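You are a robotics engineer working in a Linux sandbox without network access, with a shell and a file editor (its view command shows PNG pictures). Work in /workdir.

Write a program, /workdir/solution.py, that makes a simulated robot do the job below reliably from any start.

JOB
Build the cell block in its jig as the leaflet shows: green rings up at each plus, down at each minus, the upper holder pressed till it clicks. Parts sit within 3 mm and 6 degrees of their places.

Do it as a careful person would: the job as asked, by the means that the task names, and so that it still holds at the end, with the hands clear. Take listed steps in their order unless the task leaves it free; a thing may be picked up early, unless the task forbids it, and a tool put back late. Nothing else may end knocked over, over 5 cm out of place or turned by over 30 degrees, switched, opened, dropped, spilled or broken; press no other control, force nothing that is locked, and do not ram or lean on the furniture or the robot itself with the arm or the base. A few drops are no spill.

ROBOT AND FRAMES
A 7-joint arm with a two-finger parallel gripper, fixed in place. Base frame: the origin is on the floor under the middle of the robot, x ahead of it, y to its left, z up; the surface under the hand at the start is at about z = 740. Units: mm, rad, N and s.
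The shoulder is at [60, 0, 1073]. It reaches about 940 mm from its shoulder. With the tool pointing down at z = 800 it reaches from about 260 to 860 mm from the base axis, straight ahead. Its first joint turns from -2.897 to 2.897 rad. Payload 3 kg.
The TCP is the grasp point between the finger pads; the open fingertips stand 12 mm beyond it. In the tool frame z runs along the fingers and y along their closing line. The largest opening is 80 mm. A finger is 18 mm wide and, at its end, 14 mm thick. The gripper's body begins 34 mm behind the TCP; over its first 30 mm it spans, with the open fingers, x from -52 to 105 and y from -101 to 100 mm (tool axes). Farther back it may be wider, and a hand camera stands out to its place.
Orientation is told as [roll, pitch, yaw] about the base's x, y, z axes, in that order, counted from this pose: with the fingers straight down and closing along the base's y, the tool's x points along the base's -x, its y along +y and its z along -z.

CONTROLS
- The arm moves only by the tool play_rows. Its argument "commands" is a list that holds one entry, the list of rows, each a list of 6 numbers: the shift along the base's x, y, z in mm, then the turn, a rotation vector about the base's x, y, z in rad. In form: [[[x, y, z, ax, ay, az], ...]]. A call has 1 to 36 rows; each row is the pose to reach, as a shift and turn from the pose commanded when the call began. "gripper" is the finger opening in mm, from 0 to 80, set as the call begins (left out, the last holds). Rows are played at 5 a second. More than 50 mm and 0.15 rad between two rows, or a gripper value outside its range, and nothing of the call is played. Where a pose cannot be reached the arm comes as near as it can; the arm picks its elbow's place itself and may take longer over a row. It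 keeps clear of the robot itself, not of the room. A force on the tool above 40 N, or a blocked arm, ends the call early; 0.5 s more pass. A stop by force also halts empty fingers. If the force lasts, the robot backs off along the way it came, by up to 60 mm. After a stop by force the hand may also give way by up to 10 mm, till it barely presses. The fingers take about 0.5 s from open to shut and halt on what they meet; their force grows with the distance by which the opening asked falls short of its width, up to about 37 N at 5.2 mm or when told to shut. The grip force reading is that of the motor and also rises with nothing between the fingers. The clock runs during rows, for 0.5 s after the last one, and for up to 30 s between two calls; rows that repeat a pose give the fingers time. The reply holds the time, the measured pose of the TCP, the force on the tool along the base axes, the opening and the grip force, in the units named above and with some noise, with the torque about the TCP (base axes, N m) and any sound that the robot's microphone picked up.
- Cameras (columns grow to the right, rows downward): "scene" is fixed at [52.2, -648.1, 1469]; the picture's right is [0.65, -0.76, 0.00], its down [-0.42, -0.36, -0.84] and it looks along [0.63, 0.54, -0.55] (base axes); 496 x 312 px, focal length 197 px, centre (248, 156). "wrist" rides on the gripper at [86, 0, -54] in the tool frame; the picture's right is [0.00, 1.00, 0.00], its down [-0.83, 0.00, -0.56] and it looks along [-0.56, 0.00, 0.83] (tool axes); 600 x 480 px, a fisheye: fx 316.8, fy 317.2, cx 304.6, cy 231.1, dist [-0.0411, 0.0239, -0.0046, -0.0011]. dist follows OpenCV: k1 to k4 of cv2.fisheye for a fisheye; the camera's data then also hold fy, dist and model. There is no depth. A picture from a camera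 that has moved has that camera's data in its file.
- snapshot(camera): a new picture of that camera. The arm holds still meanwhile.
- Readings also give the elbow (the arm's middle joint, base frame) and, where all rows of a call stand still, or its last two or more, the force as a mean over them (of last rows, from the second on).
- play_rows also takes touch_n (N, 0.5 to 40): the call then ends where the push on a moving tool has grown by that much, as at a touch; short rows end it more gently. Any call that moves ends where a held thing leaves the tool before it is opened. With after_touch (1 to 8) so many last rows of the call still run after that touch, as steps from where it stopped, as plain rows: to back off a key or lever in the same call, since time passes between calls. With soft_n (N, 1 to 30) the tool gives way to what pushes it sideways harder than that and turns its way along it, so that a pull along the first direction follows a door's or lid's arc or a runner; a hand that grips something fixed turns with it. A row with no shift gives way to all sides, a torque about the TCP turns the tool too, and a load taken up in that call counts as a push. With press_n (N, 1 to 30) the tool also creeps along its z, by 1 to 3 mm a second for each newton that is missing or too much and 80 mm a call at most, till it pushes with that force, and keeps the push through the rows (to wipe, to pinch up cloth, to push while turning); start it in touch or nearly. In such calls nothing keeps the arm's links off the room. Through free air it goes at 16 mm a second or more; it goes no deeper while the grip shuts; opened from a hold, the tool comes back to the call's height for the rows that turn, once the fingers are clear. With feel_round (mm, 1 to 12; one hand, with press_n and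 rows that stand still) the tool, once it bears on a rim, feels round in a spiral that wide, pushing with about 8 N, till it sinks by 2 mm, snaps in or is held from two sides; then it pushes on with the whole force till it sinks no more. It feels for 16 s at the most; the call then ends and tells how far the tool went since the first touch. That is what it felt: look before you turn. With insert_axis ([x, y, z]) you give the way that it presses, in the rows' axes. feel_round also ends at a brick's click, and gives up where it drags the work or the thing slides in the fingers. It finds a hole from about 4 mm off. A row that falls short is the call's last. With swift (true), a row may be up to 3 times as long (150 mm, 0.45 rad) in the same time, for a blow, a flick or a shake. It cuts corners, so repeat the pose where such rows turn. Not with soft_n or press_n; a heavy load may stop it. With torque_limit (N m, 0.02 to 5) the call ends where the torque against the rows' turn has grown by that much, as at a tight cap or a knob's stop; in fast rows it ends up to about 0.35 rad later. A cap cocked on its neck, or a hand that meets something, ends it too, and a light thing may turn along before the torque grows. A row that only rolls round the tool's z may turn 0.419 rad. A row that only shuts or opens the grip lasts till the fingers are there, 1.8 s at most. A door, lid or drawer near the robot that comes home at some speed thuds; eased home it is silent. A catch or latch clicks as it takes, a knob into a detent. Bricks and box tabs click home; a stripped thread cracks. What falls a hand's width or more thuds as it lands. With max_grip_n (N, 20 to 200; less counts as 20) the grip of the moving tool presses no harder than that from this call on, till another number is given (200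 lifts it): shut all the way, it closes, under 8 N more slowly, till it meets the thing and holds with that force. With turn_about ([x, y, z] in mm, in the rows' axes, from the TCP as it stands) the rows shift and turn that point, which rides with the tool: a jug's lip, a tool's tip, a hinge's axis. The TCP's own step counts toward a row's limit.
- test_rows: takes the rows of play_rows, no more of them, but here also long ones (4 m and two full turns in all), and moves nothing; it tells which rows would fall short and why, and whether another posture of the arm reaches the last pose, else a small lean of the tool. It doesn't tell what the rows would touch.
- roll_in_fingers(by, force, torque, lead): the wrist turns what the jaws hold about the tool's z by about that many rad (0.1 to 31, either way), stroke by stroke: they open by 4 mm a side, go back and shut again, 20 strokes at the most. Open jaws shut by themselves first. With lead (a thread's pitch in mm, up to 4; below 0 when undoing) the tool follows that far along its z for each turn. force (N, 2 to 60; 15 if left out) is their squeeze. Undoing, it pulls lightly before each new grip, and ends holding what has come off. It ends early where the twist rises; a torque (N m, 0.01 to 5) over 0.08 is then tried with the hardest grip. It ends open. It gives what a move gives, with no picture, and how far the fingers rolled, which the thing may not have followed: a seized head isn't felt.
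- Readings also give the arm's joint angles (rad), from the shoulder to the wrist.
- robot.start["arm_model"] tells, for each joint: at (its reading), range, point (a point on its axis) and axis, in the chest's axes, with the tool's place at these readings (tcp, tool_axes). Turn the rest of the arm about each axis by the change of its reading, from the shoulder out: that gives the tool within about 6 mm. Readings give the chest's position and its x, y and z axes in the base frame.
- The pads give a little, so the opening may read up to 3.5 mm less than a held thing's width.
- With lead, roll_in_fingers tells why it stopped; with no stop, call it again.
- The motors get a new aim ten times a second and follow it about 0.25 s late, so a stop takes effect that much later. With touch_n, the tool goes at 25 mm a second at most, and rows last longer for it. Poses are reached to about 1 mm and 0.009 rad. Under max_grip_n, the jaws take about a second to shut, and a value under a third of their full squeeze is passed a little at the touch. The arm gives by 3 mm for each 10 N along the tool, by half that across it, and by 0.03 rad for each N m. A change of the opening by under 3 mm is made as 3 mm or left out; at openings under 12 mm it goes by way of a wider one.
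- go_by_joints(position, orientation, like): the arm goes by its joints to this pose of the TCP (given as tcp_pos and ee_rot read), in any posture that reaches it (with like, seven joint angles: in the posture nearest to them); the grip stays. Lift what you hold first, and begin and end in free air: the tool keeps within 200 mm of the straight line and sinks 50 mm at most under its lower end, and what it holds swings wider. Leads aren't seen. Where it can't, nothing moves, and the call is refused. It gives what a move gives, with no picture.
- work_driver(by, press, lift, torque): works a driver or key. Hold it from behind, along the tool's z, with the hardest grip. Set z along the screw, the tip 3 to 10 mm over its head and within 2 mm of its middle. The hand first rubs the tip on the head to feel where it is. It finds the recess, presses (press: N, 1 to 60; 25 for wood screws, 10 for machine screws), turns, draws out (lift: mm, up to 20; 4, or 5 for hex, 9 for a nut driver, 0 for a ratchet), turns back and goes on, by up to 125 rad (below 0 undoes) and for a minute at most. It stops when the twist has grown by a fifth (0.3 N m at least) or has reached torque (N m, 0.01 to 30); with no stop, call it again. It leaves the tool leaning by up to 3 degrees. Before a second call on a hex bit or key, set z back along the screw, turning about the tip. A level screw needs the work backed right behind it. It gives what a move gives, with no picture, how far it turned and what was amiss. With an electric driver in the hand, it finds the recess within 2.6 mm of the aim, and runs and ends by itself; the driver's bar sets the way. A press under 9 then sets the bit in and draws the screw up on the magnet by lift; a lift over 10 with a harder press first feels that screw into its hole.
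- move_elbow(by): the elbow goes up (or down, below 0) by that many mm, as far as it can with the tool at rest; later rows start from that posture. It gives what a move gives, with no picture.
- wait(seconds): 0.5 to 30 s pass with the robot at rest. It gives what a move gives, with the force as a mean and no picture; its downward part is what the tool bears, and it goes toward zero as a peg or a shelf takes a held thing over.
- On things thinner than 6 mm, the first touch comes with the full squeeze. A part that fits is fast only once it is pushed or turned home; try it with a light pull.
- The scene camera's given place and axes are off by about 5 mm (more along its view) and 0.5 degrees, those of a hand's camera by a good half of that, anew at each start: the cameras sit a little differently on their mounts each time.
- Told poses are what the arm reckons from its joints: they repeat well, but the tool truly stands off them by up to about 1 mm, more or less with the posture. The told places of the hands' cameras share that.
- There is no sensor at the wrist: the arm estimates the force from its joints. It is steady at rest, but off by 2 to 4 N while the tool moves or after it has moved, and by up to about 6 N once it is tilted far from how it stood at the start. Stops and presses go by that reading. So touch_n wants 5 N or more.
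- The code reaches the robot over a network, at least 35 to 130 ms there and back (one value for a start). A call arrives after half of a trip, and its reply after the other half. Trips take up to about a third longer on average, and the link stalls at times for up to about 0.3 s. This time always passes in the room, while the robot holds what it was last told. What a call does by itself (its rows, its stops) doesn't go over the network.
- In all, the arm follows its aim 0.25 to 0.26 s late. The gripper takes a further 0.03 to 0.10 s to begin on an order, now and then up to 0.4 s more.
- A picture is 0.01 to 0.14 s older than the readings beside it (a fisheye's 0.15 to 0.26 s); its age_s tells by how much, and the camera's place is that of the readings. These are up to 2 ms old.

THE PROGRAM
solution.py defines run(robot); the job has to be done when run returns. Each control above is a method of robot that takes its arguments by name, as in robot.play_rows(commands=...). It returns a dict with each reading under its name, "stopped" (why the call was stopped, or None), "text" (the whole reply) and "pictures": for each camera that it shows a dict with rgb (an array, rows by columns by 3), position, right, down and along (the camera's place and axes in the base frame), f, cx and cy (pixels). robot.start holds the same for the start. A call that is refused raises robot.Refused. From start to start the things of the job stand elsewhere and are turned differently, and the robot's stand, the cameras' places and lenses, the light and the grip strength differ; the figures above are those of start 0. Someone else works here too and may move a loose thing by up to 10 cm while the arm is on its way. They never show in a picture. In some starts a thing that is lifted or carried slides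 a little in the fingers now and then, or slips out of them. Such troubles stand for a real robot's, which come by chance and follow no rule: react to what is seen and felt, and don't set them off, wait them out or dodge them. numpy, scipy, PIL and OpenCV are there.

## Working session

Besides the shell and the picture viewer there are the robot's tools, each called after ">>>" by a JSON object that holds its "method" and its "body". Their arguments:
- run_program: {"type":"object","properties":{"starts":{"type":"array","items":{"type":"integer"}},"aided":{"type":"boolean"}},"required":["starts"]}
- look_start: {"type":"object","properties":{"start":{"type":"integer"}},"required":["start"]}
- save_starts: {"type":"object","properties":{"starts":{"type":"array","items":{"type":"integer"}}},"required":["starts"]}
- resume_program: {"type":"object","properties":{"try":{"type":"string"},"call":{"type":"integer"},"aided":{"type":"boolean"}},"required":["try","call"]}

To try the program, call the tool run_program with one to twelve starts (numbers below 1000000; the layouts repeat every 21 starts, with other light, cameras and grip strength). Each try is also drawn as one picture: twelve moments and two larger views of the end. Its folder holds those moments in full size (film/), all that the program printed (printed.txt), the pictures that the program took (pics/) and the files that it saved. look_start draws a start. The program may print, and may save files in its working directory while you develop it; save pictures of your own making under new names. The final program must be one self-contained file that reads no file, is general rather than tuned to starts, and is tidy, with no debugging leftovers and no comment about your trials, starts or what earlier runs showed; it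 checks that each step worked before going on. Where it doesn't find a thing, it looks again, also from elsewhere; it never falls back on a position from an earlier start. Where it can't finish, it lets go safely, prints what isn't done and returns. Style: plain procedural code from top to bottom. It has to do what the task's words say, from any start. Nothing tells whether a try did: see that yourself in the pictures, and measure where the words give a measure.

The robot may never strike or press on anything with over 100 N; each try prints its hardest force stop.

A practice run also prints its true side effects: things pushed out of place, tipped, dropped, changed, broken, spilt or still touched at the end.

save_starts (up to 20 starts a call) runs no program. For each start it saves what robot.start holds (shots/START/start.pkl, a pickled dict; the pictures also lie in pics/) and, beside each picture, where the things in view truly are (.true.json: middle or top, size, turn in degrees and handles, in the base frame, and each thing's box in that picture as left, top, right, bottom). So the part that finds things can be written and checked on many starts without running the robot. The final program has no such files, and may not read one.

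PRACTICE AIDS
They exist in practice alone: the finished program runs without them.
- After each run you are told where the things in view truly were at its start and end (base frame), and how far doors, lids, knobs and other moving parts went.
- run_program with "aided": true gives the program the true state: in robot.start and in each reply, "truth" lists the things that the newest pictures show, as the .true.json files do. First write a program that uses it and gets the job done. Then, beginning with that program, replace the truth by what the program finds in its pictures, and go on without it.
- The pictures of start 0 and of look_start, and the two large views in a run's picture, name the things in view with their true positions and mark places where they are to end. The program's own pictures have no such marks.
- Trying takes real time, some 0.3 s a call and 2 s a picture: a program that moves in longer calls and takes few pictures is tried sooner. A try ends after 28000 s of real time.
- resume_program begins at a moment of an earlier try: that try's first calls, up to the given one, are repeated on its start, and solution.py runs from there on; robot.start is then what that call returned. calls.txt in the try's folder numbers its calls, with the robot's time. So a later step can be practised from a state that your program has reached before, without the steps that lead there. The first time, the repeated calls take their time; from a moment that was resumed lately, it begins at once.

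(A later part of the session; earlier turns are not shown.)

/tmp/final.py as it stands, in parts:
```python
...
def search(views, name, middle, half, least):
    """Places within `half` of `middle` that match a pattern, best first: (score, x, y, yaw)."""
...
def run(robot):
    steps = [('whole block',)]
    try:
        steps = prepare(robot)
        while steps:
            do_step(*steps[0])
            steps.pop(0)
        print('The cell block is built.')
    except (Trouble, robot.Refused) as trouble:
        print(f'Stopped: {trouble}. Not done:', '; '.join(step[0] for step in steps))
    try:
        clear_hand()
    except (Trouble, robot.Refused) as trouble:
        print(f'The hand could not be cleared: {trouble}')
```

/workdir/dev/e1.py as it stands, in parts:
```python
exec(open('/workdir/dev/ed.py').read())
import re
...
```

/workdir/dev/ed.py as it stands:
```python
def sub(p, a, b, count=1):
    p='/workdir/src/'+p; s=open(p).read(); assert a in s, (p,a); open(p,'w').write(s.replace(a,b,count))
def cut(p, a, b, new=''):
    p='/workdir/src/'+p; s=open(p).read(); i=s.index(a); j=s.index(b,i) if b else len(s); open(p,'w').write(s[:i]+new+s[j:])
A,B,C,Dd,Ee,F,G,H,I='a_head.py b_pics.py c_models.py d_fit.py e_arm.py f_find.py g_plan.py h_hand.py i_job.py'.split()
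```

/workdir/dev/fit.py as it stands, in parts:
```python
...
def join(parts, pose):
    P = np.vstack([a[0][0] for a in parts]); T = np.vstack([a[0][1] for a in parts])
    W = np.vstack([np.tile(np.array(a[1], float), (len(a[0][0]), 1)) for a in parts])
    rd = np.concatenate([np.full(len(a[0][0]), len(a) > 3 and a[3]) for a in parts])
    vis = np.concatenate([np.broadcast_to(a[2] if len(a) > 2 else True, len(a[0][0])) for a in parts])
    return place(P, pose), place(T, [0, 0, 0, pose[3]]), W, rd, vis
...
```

View /workdir/runs/062_start107/film.png

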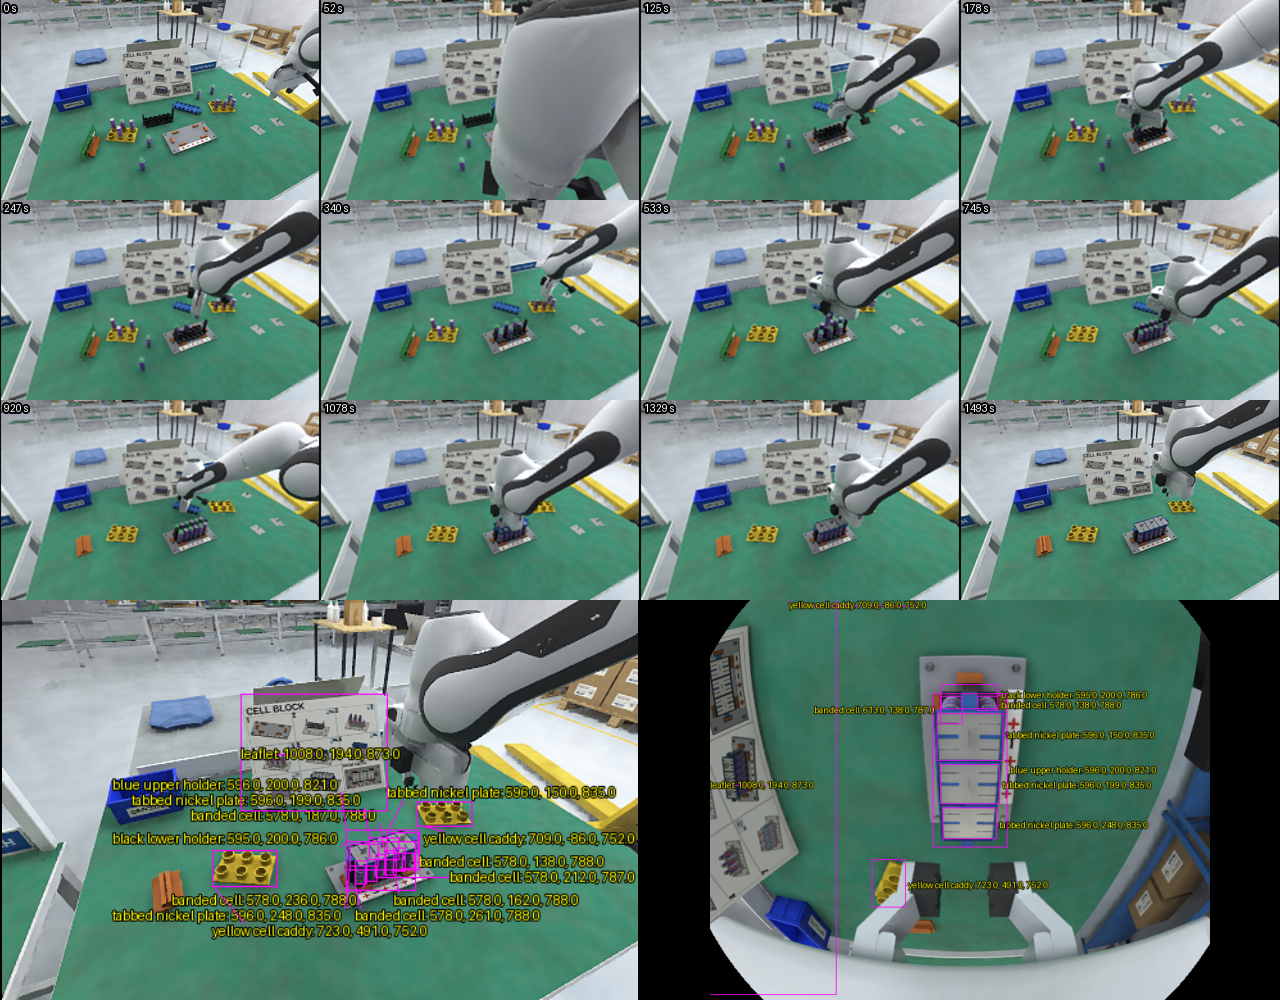

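```bash
cd /workdir && cat > dev/t103.py <<'EOF'
import glob,re,collections
for pat in ('031','045','060','062'):
    for f in sorted(glob.glob(f'runs/{pat}_*/full.txt')):
        L=open(f).read().split('\n')
        cur=None; out=[]
        for l in L:
            if 'STEP' in l:
                cur=[] if 'plate' in l else None
                if cur is not None: out.append(cur)
            elif cur is not None and ' down [' in l:
                v=[float(x) for x in re.search(r'down \[([^\]]*)\]',l).group(1).split()]
                cur.append(v[2])
        print(f[5:-9],' | '.join(' '.join(f'{-z:.1f}' for z in c) for c in out))
EOF
python dev/t103.py; grep -n "POCKETS\|'plate'\|'upper holder'" src/c_models.py; cat src/c_models.py
```

```text
031_start42  | -0.2 | 0.3 | 0.1
031_start43 1.0 | 4.8 0.9 | 1.1
031_start44 1.1 | -0.4 | 1.1
031_start45 4.0 3.8 3.9 0.4 | 3.7 0.2 | 3.4 3.4 3.9 0.1
031_start46  | 0.4 | 0.0 | 0.9
031_start47 0.9 | 0.2 | 0.3
031_start48 -0.2 | -0.0 |  | 0.0
031_start49 0.1 | 0.8 | 1.3 1.6 1.1
031_start50 0.7 | 2.8 0.4 | 0.5
031_start51 -0.0 | 0.1 | 3.4 3.3 3.4 0.2
031_start52 0.4 | 0.2 | -0.3
031_start53 0.4 | 0.2 | 0.6
045_start75 
045_start76 0.5 | -1.0 | 6.0 6.0 6.3 6.2 5.8 1.8
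045_start77  |  | -0.2 | 0.2 |  | 3.1 3.6 3.3 -0.0
045_start78 0.5 | 1.4 1.2 | 1.3 0.9
045_start79 -0.0 | 1.0 |  |  |  |  |  |  |  |  |  |  |  | 
045_start80 0.8 | 0.4 | 0.7
045_start81 1.6 -0.1 |  | 1.0 | -0.3
045_start82 3.1 2.9 2.9 2.1 2.5 3.2 2.4 3.0 3.3 3.0 |  | 0.5 | 0.4 | 0.6
045_start84 3.8 0.8 | 3.6 3.3 3.2 3.0 -0.3 | 0.2
045_start85 0.9 | 0.7 | 0.6
045_start86 0.3 |  | 0.9 |  | 0.4
045_start87 -0.2 | 0.8 | 3.4 3.4 3.8 3.5 3.4 3.9 3.2 3.3 5.1 3.2 | 0.7
060_start88 3.7 3.2 3.6 0.4 | 0.5 | 3.9 3.8 0.1
060_start89 0.3 | 0.2 | 0.4
060_start90 0.1 | 0.5 | 1.1
060_start91 3.8 0.3 | 3.3 3.1 3.1 3.0 3.0 3.7 3.2 3.3 3.1 3.3 | 0.5 | 0.1
060_start92 0.2 | 0.6 | 0.7
060_start93 0.3 | -0.6 | 3.3 3.2 3.5 3.3 -0.3
060_start94  | 3.9 0.5 | 0.4 | 2.8 2.9 3.0 0.1
060_start95 0.4 | -0.1 | 0.2
060_start96  | -0.5 | 0.9 |  | 3.9 4.5 4.2 4.3 4.5 0.7
060_start97 
060_start98 0.1 | -0.4 | 0.2
060_start99 
062_start105 0.2 | 0.3 | -0.5
062_start106 2.9 3.5 2.6 3.2 -0.2 | -0.3 | 2.8 3.0 2.8 2.8 -0.1
062_start107  | 3.1 3.2 3.0 3.4 0.9 | 3.6 3.3 0.3 | 3.0 3.1 3.2 3.2 2.5 2.9 2.4 3.0 2.8 2.9 | 3.8 3.8 3.6 3.8 0.9
062_start108  | 1.1 | 0.3 | 0.7
062_start109 0.6 | 0.9 | 0.8
062_start110 0.8 | -0.4 | 0.5
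062_start111 4.1 -0.5 | 0.4 | 0.6
062_start112  | 2.8 3.4 2.7 2.8 1.8 | 3.4 0.3 | 3.0 3.5 0.2
062_start113 3.9 3.9 3.5 4.0 0.7 | 3.9 3.5 3.4 3.7 1.6 | 0.8
062_start114 -0.3 | 0.0 | -0.1
062_start115 0.1 | 0.8 | 0.4
062_start116 3.7 0.0 | 0.5 | -0.5
34:POCKETS = (-49.0, 0.0, 49.0)
36:PARTS = {'lower holder': 1, 'cell': 12, 'board': 1, 'upper holder': 1, 'plate': 3}
49:    'upper holder': [box(BLUE, -73.5, 73.5, -29.6, 29.6, 9.4, 11.7), box(BLUE, -86.2, 86.2, -7, 7, 9.4, 11.7)]
63:    'plate': [box(GREY, -22.5, 22.5, -27, 27, 0, 0.4), box(GREY, -7, 7, -0.3, 0.3, 0.4, 20)],
72:          'board': (PCB | RING, 33, (77, 0, 33)), 'upper holder': (BLUE, 9, (74, 30, 0)),
73:          'plate': (GREY, 0, (22, 27, 0))}

# ---------------------------------------------------------------- shapes of the things

def prism(colour, corners, z0, z1):
    """A convex upright solid: its bounding planes, and points along its edges."""
    a = np.array(corners, float)
    b = np.roll(a, -1, 0)
    sides = np.c_[unit(b - a)[:, ::-1] * (1, -1), np.zeros(len(a))]
    up = np.array([0, 0, 1.0])
    edges = []
    for i, side in enumerate(sides):
        for p, q, other in (((*a[i], z1), (*b[i], z1), up), ((*a[i], z0), (*b[i], z0), -up),
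                            ((*a[i], z0), (*a[i], z1), sides[i - 1])):
            p, q = np.array(p), np.array(q)
            count = max(1, int(np.linalg.norm(q - p) / 4))
            edges += [(p + (q - p) * (k + 0.5) / count, unit(q - p), side, other) for k in range(count)]
    return {'colour': colour, 'outline': a, 'z': (z0, z1), 'edges': np.array(edges),
            'normals': np.vstack([sides, up, -up]), 'offsets': np.r_[(sides[:, :2] * a).sum(1), z1, -z0]}


def box(colour, x0, x1, y0, y1, z0, z1):
    (x0, x1), (y0, y1) = sorted((x0, x1)), sorted((y0, y1))
    return prism(colour, [(x0, y0), (x1, y0), (x1, y1), (x0, y1)], z0, z1)


def rod(colour, x, y, r, z0, z1):
    a = np.arange(24) * np.pi / 12
    return prism(colour, np.c_[np.cos(a), np.sin(a)] * r * 1.005 + (x, y), z0, z1)


BOTH = (-1, 1)
COLUMNS = (np.arange(6) - 2.5) * 24.5
SOCKETS = [(u, v) for v in (17.5, -17.5) for u in COLUMNS]
POCKETS = (-49.0, 0.0, 49.0)
MARKS_AT = -52.0
PARTS = {'lower holder': 1, 'cell': 12, 'board': 1, 'upper holder': 1, 'plate': 3}
SLEEVE = PURPLE | BLUE | RED

# The block's frame has x along its rows and y away from the jig's strip of marks.
# A cell's z points to its plus end.
SHAPES = {
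    'jig': [box(GREY, -115, 115, -61.5, 54.9, -8, 0)]
    + [box(ORANGE, s * 40.4, s * 72.5, t * 31.1, t * 40.4, 0, 7.3) for s in BOTH for t in BOTH]
    + [box(ORANGE, s * 84.3, s * 95.4, -14, 14, 0, 8) for s in BOTH],
    'lower holder': [box(BLACK, -73.7, 73.7, -29.9, 29.9, 0, 1.8)]
    + [rod(BLACK, u, v, 11.8, 1.8, 15.3) for u, v in SOCKETS]
    + [box(BLACK, s * 77.5, s * 82.4, -6.9, 6.9, 0, 72.2) for s in BOTH]
    + [box(BLACK, s * 73.7, s * 77.5, -6.9, 6.9, 0, 60.2) for s in BOTH],
    'upper holder': [box(BLUE, -73.5, 73.5, -29.6, 29.6, 9.4, 11.7), box(BLUE, -86.2, 86.2, -7, 7, 9.4, 11.7)]
    + [box(BLUE, -73.5, 73.5, s * 28.7, s * 29.6, 11.7, 14.5) for s in BOTH]
    + [box(BLUE, s * 72.6, s * 73.5, -28.7, 28.7, 11.7, 14.5) for s in BOTH]
    + [box(BLUE, s * 84, s * 86.2, -7, 7, 1, 9.4) for s in BOTH]
    + [rod(BLUE, u, v, 12.1, 0, 9.4) for u, v in SOCKETS],
    'cell': [rod(SLEEVE, 0, 0, 10.25, -35, 25.3), rod(GREY, 0, 0, 10.3, 25.3, 32),
             rod(SLEEVE, 0, 0, 10.3, 32, 34.8), rod(GREY, 0, 0, 8.3, -35.2, -35),
             rod(RING, 0, 0, 9.9, 34.8, 34.9), rod(GREY, 0, 0, 5.1, 34.9, 35)],
    'board': [box(PCB | RING, -76.9, 76.9, -0.8, 0.8, 0, 65.8)]
    + [box(GREY, s * 33, s * 60, s * -3.5, s * -0.8, 18.2, 28.1) for s in BOTH]
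    + [box(BLACK, s * -60, s * -44, s * -2.3, s * -0.8, 16.2, 32) for s in BOTH]
    + [box(BLACK, s * (x - 4.5), s * (x + 4.5), s * -2.3, s * -0.8, 18, 28)
       for s in BOTH for x in (-27.4, -14.4, -1.5, 11.5)],
    'stand': [box(ORANGE, -49.7, 49.7, -30, 30, 0, 6), box(ORANGE, -45.3, 45.3, -11.7, 11.7, 6, 18.5)],
    'plate': [box(GREY, -22.5, 22.5, -27, 27, 0, 0.4), box(GREY, -7, 7, -0.3, 0.3, 0.4, 20)],
    'caddy': [box(YELLOW, -66, 66, -43, 43, 0, 6)]
    + [rod(YELLOW, x, y, 14, 6, 24) for x in (-46, 0, 46) for y in (-23, 23)],
    'leaflet': [box(GREY, -215, 215, 0, 40, 0, 300)],
}


# Each part as a mere line or sheet: its colour, the height of its middle, and its half sizes.
BODIES = {'lower holder': (BLACK, 8, (74, 30, 0)), 'cell': (PURPLE, -4.8, (0, 0, 33)),
          'board': (PCB | RING, 33, (77, 0, 33)), 'upper holder': (BLUE, 9, (74, 30, 0)),
          'plate': (GREY, 0, (22, 27, 0))}


def thing(kind, T):
    return {'kind': kind, 'pose': T}
```

```bash
cd /workdir && cp -r src src_062 && cat > /tmp/e.py <<'EOF'
exec(open('/workdir/dev/ed.py').read())
sub(I,"""    except (Trouble, robot.Refused) as trouble:
        print(f'Stopped: {trouble}. Not done:'""","""    except Exception as trouble:
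        print(f'Stopped: {trouble}. Not done:'""")
EOF
python /tmp/e.py && python dev/final.py && sed -n 98,400p solution.py
```

```text
unused top: set()
UNDEFINED in through {'pace'}
UNDEFINED in glide {'pace'}
1812 lines False False
def unit(v):
    return v / (np.linalg.norm(v, axis=-1, keepdims=True) + 1e-12)


# ---------------------------------------------------------------- pictures

# Colour classes, one bit each, so that they can be joined with |.
MAT, PURPLE, BLUE, ORANGE, YELLOW, RED, BLACK, GREY, RING, PCB, HIDDEN = (1 << i for i in range(11))
MAT_RGB = np.array([74.0, 140.0, 109.0])


def balance(rgb):
    """Scale the colours so that the bench mat looks the same in any light."""
    r, g, b = rgb[::4, ::4].reshape(-1, 3).T + 1.0
    mat = (g > 50) & (abs(r / g - 0.53) < 0.16) & (abs(b / g - 0.78) < 0.16)
    if mat.sum() > 400:
        S['gain'] = MAT_RGB / np.median(np.c_[r, g, b][mat], axis=0)
    return (rgb * S.get('gain', 1.0)).astype(np.float32)


def classify(rgb):
    h, s, v = cv2.split(cv2.cvtColor(cv2.GaussianBlur(rgb, (0, 0), 0.6), cv2.COLOR_RGB2HSV))
    rules = [((v < 85) & (s * v < 18), BLACK),
             (s < 0.2, GREY),
             ((h > 243) & (h < 320), PURPLE),
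             ((h > 195) & (h <= 243), BLUE),
             ((h >= 320) | (h < 10), RED),
             (h < 36, ORANGE),
             (h < 75, YELLOW),
             ((s > 0.42) & (h < 145) & (v > 140), RING),
             ((s > 0.6) & (h < 152), PCB)]
    return np.select(*zip(*rules), MAT).astype(np.uint16)


def camera_pose(picture):
    u, _, v = np.linalg.svd(np.array([picture[k] for k in ('right', 'down', 'along')], float).T)
    return pose(picture['position'], u @ v)


def project(points):
    """Pixels of points given in the fisheye camera's frame."""
    focal, middle, k = S['lens']
    r = np.hypot(points[..., 0], points[..., 1]) + 1e-9
    a = np.minimum(np.arctan2(r, points[..., 2]), 1.5)
    return middle + focal * points[..., :2] * (a * np.polyval(k, a * a) / r)[..., None]


def rays(pixels):
    """Directions, in the camera's frame, in which these pixels look."""
    focal, middle, k = S['lens']
    xy = (pixels - middle) / focal
    a = d = np.linalg.norm(xy, axis=-1, keepdims=True) + 1e-9
    for _ in range(6):
        a = d / np.polyval(k, a * a)
    return np.concatenate([xy * np.sin(a) / d, np.cos(a)], -1)


def learn_camera(picture, tool):
    """Note the lens, the camera's place on the tool, and where each pixel looks."""
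    S['lens'] = (np.array([picture['f'], picture['fy']]), np.array([picture['cx'], picture['cy']]),
                 np.r_[picture['dist'][::-1], 1.0])
    S['mount'], S['mount error'] = inv(tool) @ camera_pose(picture), np.zeros(6)
    rows, columns = picture['rgb'].shape[:2]
    S['rays'] = rays(np.dstack(np.meshgrid(np.arange(columns), np.arange(rows))).astype(float))


def make_view(picture, opening):
    """A picture with its colour classes; the hand and the dark corners count as hidden."""
    rgb = balance(picture['rgb'].astype(np.float32))
    label = classify(rgb)
    eye, d = S['mount'][:3, 3], S['rays'] @ S['mount'][:3, :3].T
    back = np.maximum(-d[..., 0], 1e-6)
    on_fingers = ((eye[2] + (eye[0] - 11) * d[..., 2] / back < 15)
                  & ((eye[0] + 9) * abs(d[..., 1]) / back > opening / 2 - 3))
    label[on_fingers | (back > 2.6 * d[..., 2]) | (S['rays'][..., 2] < 0.5)] = HIDDEN
    label[[0, -1]] = label[:, [0, -1]] = HIDDEN
    return {'rgb': rgb, 'label': label, 'tool': camera_pose(picture) @ inv(S['mount'])}


def camera_of(view):
    return view['tool'] @ nudge(S['mount error']) @ S['mount']


def labels_at(view, pixels):
    rows, columns = view['label'].shape
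    return view['label'][np.clip(np.rint(pixels[..., 1]).astype(int), 0, rows - 1),
                         np.clip(np.rint(pixels[..., 0]).astype(int), 0, columns - 1)]


def colour_share(views, points, colours):
    """The share of these points, as far as the views show them, that has one of the colours."""
    label = np.concatenate([labels_at(view, project(move(inv(camera_of(view)), points))) for view in views])
    return ((label & colours) > 0).sum() / max(1, (label != HIDDEN).sum())


# ---------------------------------------------------------------- shapes of the things

def prism(colour, corners, z0, z1):
    """A convex upright solid: its bounding planes, and points along its edges."""
    a = np.array(corners, float)
    b = np.roll(a, -1, 0)
    sides = np.c_[unit(b - a)[:, ::-1] * (1, -1), np.zeros(len(a))]
    up = np.array([0, 0, 1.0])
    edges = []
    for i, side in enumerate(sides):
        for p, q, other in (((*a[i], z1), (*b[i], z1), up), ((*a[i], z0), (*b[i], z0), -up),
                            ((*a[i], z0), (*a[i], z1), sides[i - 1])):
            p, q = np.array(p), np.array(q)
            count = max(1, int(np.linalg.norm(q - p) / 4))
            edges += [(p + (q - p) * (k + 0.5) / count, unit(q - p), side, other) for k in range(count)]
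    return {'colour': colour, 'outline': a, 'z': (z0, z1), 'edges': np.array(edges),
            'normals': np.vstack([sides, up, -up]), 'offsets': np.r_[(sides[:, :2] * a).sum(1), z1, -z0]}


def box(colour, x0, x1, y0, y1, z0, z1):
    (x0, x1), (y0, y1) = sorted((x0, x1)), sorted((y0, y1))
    return prism(colour, [(x0, y0), (x1, y0), (x1, y1), (x0, y1)], z0, z1)


def rod(colour, x, y, r, z0, z1):
    a = np.arange(24) * np.pi / 12
    return prism(colour, np.c_[np.cos(a), np.sin(a)] * r * 1.005 + (x, y), z0, z1)


BOTH = (-1, 1)
COLUMNS = (np.arange(6) - 2.5) * 24.5
SOCKETS = [(u, v) for v in (17.5, -17.5) for u in COLUMNS]
POCKETS = (-49.0, 0.0, 49.0)
MARKS_AT = -52.0
PARTS = {'lower holder': 1, 'cell': 12, 'board': 1, 'upper holder': 1, 'plate': 3}
SLEEVE = PURPLE | BLUE | RED

# The block's frame has x along its rows and y away from the jig's strip of marks.
# A cell's z points to its plus end.
SHAPES = {
    'jig': [box(GREY, -115, 115, -61.5, 54.9, -8, 0)]
    + [box(ORANGE, s * 40.4, s * 72.5, t * 31.1, t * 40.4, 0, 7.3) for s in BOTH for t in BOTH]
    + [box(ORANGE, s * 84.3, s * 95.4, -14, 14, 0, 8) for s in BOTH],
    'lower holder': [box(BLACK, -73.7, 73.7, -29.9, 29.9, 0, 1.8)]
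    + [rod(BLACK, u, v, 11.8, 1.8, 15.3) for u, v in SOCKETS]
    + [box(BLACK, s * 77.5, s * 82.4, -6.9, 6.9, 0, 72.2) for s in BOTH]
    + [box(BLACK, s * 73.7, s * 77.5, -6.9, 6.9, 0, 60.2) for s in BOTH],
    'upper holder': [box(BLUE, -73.5, 73.5, -29.6, 29.6, 9.4, 11.7), box(BLUE, -86.2, 86.2, -7, 7, 9.4, 11.7)]
    + [box(BLUE, -73.5, 73.5, s * 28.7, s * 29.6, 11.7, 14.5) for s in BOTH]
    + [box(BLUE, s * 72.6, s * 73.5, -28.7, 28.7, 11.7, 14.5) for s in BOTH]
    + [box(BLUE, s * 84, s * 86.2, -7, 7, 1, 9.4) for s in BOTH]
    + [rod(BLUE, u, v, 12.1, 0, 9.4) for u, v in SOCKETS],
    'cell': [rod(SLEEVE, 0, 0, 10.25, -35, 25.3), rod(GREY, 0, 0, 10.3, 25.3, 32),
             rod(SLEEVE, 0, 0, 10.3, 32, 34.8), rod(GREY, 0, 0, 8.3, -35.2, -35),
             rod(RING, 0, 0, 9.9, 34.8, 34.9), rod(GREY, 0, 0, 5.1, 34.9, 35)],
    'board': [box(PCB | RING, -76.9, 76.9, -0.8, 0.8, 0, 65.8)]
    + [box(GREY, s * 33, s * 60, s * -3.5, s * -0.8, 18.2, 28.1) for s in BOTH]
    + [box(BLACK, s * -60, s * -44, s * -2.3, s * -0.8, 16.2, 32) for s in BOTH]
    + [box(BLACK, s * (x - 4.5), s * (x + 4.5), s * -2.3, s * -0.8, 18, 28)
       for s in BOTH for x in (-27.4, -14.4, -1.5, 11.5)],
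    'stand': [box(ORANGE, -49.7, 49.7, -30, 30, 0, 6), box(ORANGE, -45.3, 45.3, -11.7, 11.7, 6, 18.5)],
    'plate': [box(GREY, -22.5, 22.5, -27, 27, 0, 0.4), box(GREY, -7, 7, -0.3, 0.3, 0.4, 20)],
    'caddy': [box(YELLOW, -66, 66, -43, 43, 0, 6)]
    + [rod(YELLOW, x, y, 14, 6, 24) for x in (-46, 0, 46) for y in (-23, 23)],
    'leaflet': [box(GREY, -215, 215, 0, 40, 0, 300)],
}


# Each part as a mere line or sheet: its colour, the height of its middle, and its half sizes.
BODIES = {'lower holder': (BLACK, 8, (74, 30, 0)), 'cell': (PURPLE, -4.8, (0, 0, 33)),
          'board': (PCB | RING, 33, (77, 0, 33)), 'upper holder': (BLUE, 9, (74, 30, 0)),
          'plate': (GREY, 0, (22, 27, 0))}


def thing(kind, T):
    return {'kind': kind, 'pose': T}


# ---------------------------------------------------------------- measuring poses

def first_hits(things, eye, directions):
    """Distance and colour of the first solid on each ray."""
    distance, colour = np.full(len(directions), np.inf), np.zeros(len(directions), int)
    for item in things:
        back = inv(item['pose'])
        o, d = move(back, eye), directions @ back[:3, :3].T
        for part in SHAPES[item['kind']]:
            along = d @ part['normals'].T + 1e-12
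            t = (part['offsets'] - part['normals'] @ o) / along
            enter = np.where(along < 0, t, 0).max(1)
            hit = (enter < np.where(along > 0, t, np.inf).min(1)) & (enter < distance)
            distance[hit], colour[hit] = enter[hit], part['colour']
    return distance, colour


def outline(view, item, scene):
    """Points of a thing where its colour should meet another in this view, with the edge's normal."""
    parts = SHAPES[item['kind']]
    edges = np.vstack([part['edges'] for part in parts])
    colour = np.concatenate([np.full(len(part['edges']), part['colour']) for part in parts])
    camera = camera_of(view)
    seen = inv(camera) @ item['pose']
    sight = inv(seen)[:3, 3] - edges[:, 0]
    keep = (sight * edges[:, 2]).sum(1) * (sight * edges[:, 3]).sum(1) < 0
    keep &= labels_at(view, project(move(seen, edges[:, 0]))) != HIDDEN
    if item['kind'] == 'jig':
        keep &= edges[:, 0, 2] > -1
    edges, colour, sight = edges[keep], colour[keep], sight[keep]
    points = edges[:, 0]
    pixels = project(move(seen, points))
    outward = np.cross(edges[:, 1], sight)
    outward *= np.sign((outward * (edges[:, 2] + edges[:, 3])).sum(1))[:, None]
    normals = unit(project(move(seen, points + 0.1 * edges[:, 1])) - pixels)[:, ::-1] * (1, -1)
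    normals *= np.sign((normals * (project(move(seen, points + 0.1 * unit(outward))) - pixels)).sum(1))[:, None]
    probes = np.vstack([pixels + k * normals for k in (-1.5, 0.3, 2.5)])
    distance, met = first_hits(scene, camera[:3, 3], rays(probes) @ camera[:3, :3].T)
    distance, same = distance.reshape(3, -1), met.reshape(3, -1) == colour
    keep = same[0] & ~same[1:].any(0) & (distance[1] > np.linalg.norm(sight, axis=1) - 3)
    return points[keep], pixels[keep], normals[keep], colour[keep]


def find_edges(view, pixels, normals, colour, reach):
    """How far out along each normal the colour really ends (pixels), and whether it does.

    Mere shading of the thing's own colour counts little.
    """
    s = np.arange(-reach - 3, reach + 3.01, 0.25)
    line = (pixels[:, None] + s[:, None] * normals[:, None]).astype(np.float32)
    beside = (normals[:, None, ::-1] * (1, -1)).astype(np.float32)
    rgb = sum(cv2.remap(view['rgb'], line + k * beside, None, cv2.INTER_CUBIC) for k in (-1, 0, 1)) / 3
    label = labels_at(view, line)
    inside = ((label & colour[:, None]) > 0).astype(float)
    own = unit((rgb * inside[..., None]).sum(1))[:, None] * np.where(colour == BLACK, 0, 0.85)[:, None, None]
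    change = gaussian_filter1d(rgb, 2.5, axis=1, order=1) * 4
    slope = np.linalg.norm(change - unit(own) * (change * own).sum(2, keepdims=True), axis=2)
    inside = uniform_filter1d(inside, 7, axis=1)
    gate = np.clip(inside[:, 4:-20] - inside[:, 20:-4], 0, 1)
    peak = (slope[:, 12:-12] >= slope[:, 11:-13]) & (slope[:, 12:-12] >= slope[:, 13:-11])
    merit = peak * gate * np.sqrt(slope[:, 12:-12]) * np.exp(-0.5 * (s[12:-12] / reach) ** 2)
    i, k = np.arange(len(pixels)), merit.argmax(1)
    a, b, c = (slope[i, k + 12 + j] for j in (-1, 0, 1))
    found = (merit[i, k] > 0) & (gate[i, k] > 0.4) & (b > 3) & (label[i, k + 24] != HIDDEN)
    return s[k + 12] + 0.125 * (a - c) / np.minimum(a - 2 * b + c, -1e-6), found


def fit(item, views, spread, others=(), reaches=(8, 5, 3, 2), pivot=np.eye(4), mount_spread=np.zeros(6), joined=()):
    """Fit a thing's outline to the views; returns its pose and the share of the outline that matches.

    The spreads say how far the pose (in the frame `pivot` of the thing) and the camera's mount may be off.
    The `joined` things move with it, and their outlines count too.
    """
    start, spreads = item['pose'] @ pivot, np.r_[spread, mount_spread]
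    free, x, mount, share = np.flatnonzero(spreads), np.zeros(12), S['mount error'], 0.0
    group = [item, *joined]
    others = [other for other in others if not any(other is member for member in group)]
    offsets = [inv(item['pose']) @ member['pose'] for member in group]

    def placed(x):
        S['mount error'] = mount + x[6:]
        return start @ nudge(x[:6]) @ inv(pivot)

    for reach in reaches:
        matches, expected = [], 0
        moved = [thing(member['kind'], placed(x) @ offset) for member, offset in zip(group, offsets)]
        for view, (member, offset) in product(views, zip(moved, offsets)):
            points, pixels, normals, colour = outline(view, member, moved + others)
            expected += len(points)
            if len(points):
                out, ok = find_edges(view, pixels, normals, colour, reach)
                matches.append((view, move(offset, points[ok]), (pixels + out[:, None] * normals)[ok], normals[ok]))
        count = sum(len(match[1]) for match in matches)
        if count < 8:
            return item['pose'], 0.0

        def errors(x):
            T = placed(x)
            return np.concatenate([((project(move(inv(camera_of(view)) @ T, points)) - pixels) * normals).sum(1)
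                                   for view, points, pixels, normals in matches])

        for _ in range(5):
            e = errors(x)
            J = np.array([(errors(x + 0.01 * np.eye(12)[k]) - e) / 0.01 for k in free]).T
            w = min(1, 30 * len(views) / count) / 0.3 ** 2 / (1 + (e / (0.25 * reach)) ** 2)
            prior = 1 / spreads[free] ** 2
            x[free] -= np.linalg.solve(J.T @ (w[:, None] * J) + np.diag(prior), J.T @ (w * e) + prior * x[free])
        share = (abs(errors(x)) < 1.2).sum() / expected
    return placed(x), share


# ---------------------------------------------------------------- searching

GRID = 2.0


def plan_view(views, middle, half, z):
    """The level z as the views agree on it: a function from colours to a map of their share."""
    x, y = np.meshgrid(*(m + np.arange(-half, half + 1, GRID) for m in middle[:2]))
    points = np.dstack([x, y, np.full_like(x, z)])
    shares = {}
    for view in views:
        camera = camera_of(view)
        down = (camera[2, 3] - z) / np.linalg.norm(points - camera[:3, 3], axis=2)
        near = down > 0.45
        label = labels_at(view, project(move(inv(camera), points[near])))
        for colour in np.unique(label[label != HIDDEN]):
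            shares.setdefault(colour, np.zeros(x.shape, np.float32))[near] += (label == colour) * down[near] ** 3
    total = sum(shares.values()) + np.full(x.shape, 0.01, np.float32)
    return points, lambda colours: sum(share for colour, share in shares.items() if colour & colours) / total
```

```bash
cd /workdir && sleep 2 && grep -n -i "open(\|import \|truth\|pickle\|print(\|sleep" solution.py; echo; grep -n -i "#.*\(start\|trial\|run\b\|tried\|earlier\)\|\"\"\".*\(start\|trial\|run\b\|tried\|earlier\)" solution.py
```

```text
5:from itertools import product
7:import cv2
8:import numpy as np
9:from scipy.ndimage import gaussian_filter1d, maximum_filter, uniform_filter1d
10:from scipy.spatial import cKDTree
11:from scipy.spatial.transform import Rotation
1508:def drag_into_the_open(item):
1541:        drag_into_the_open(item)
1623:        drag_into_the_open(item)
1724:        print('The upper holder has not clicked; it is taken off and set on again.')
1794:            print(f'{name}: {trouble}')
1805:        print('The cell block is built.')
1807:        print(f'Stopped: {trouble}. Not done:', '; '.join(step[0] for step in steps))
1811:        print(f'The hand could not be cleared: {trouble}')

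516:    """Poses along a straight way from a to b, with a soft start and end; pace is in mm per row."""
606:    """Go to T; if a joint comes to its end on the way, start over from the plainest posture."""
819:    """By random trials, the pose near a point in which a part's body keeps to its colour and ends where that ends."""
```

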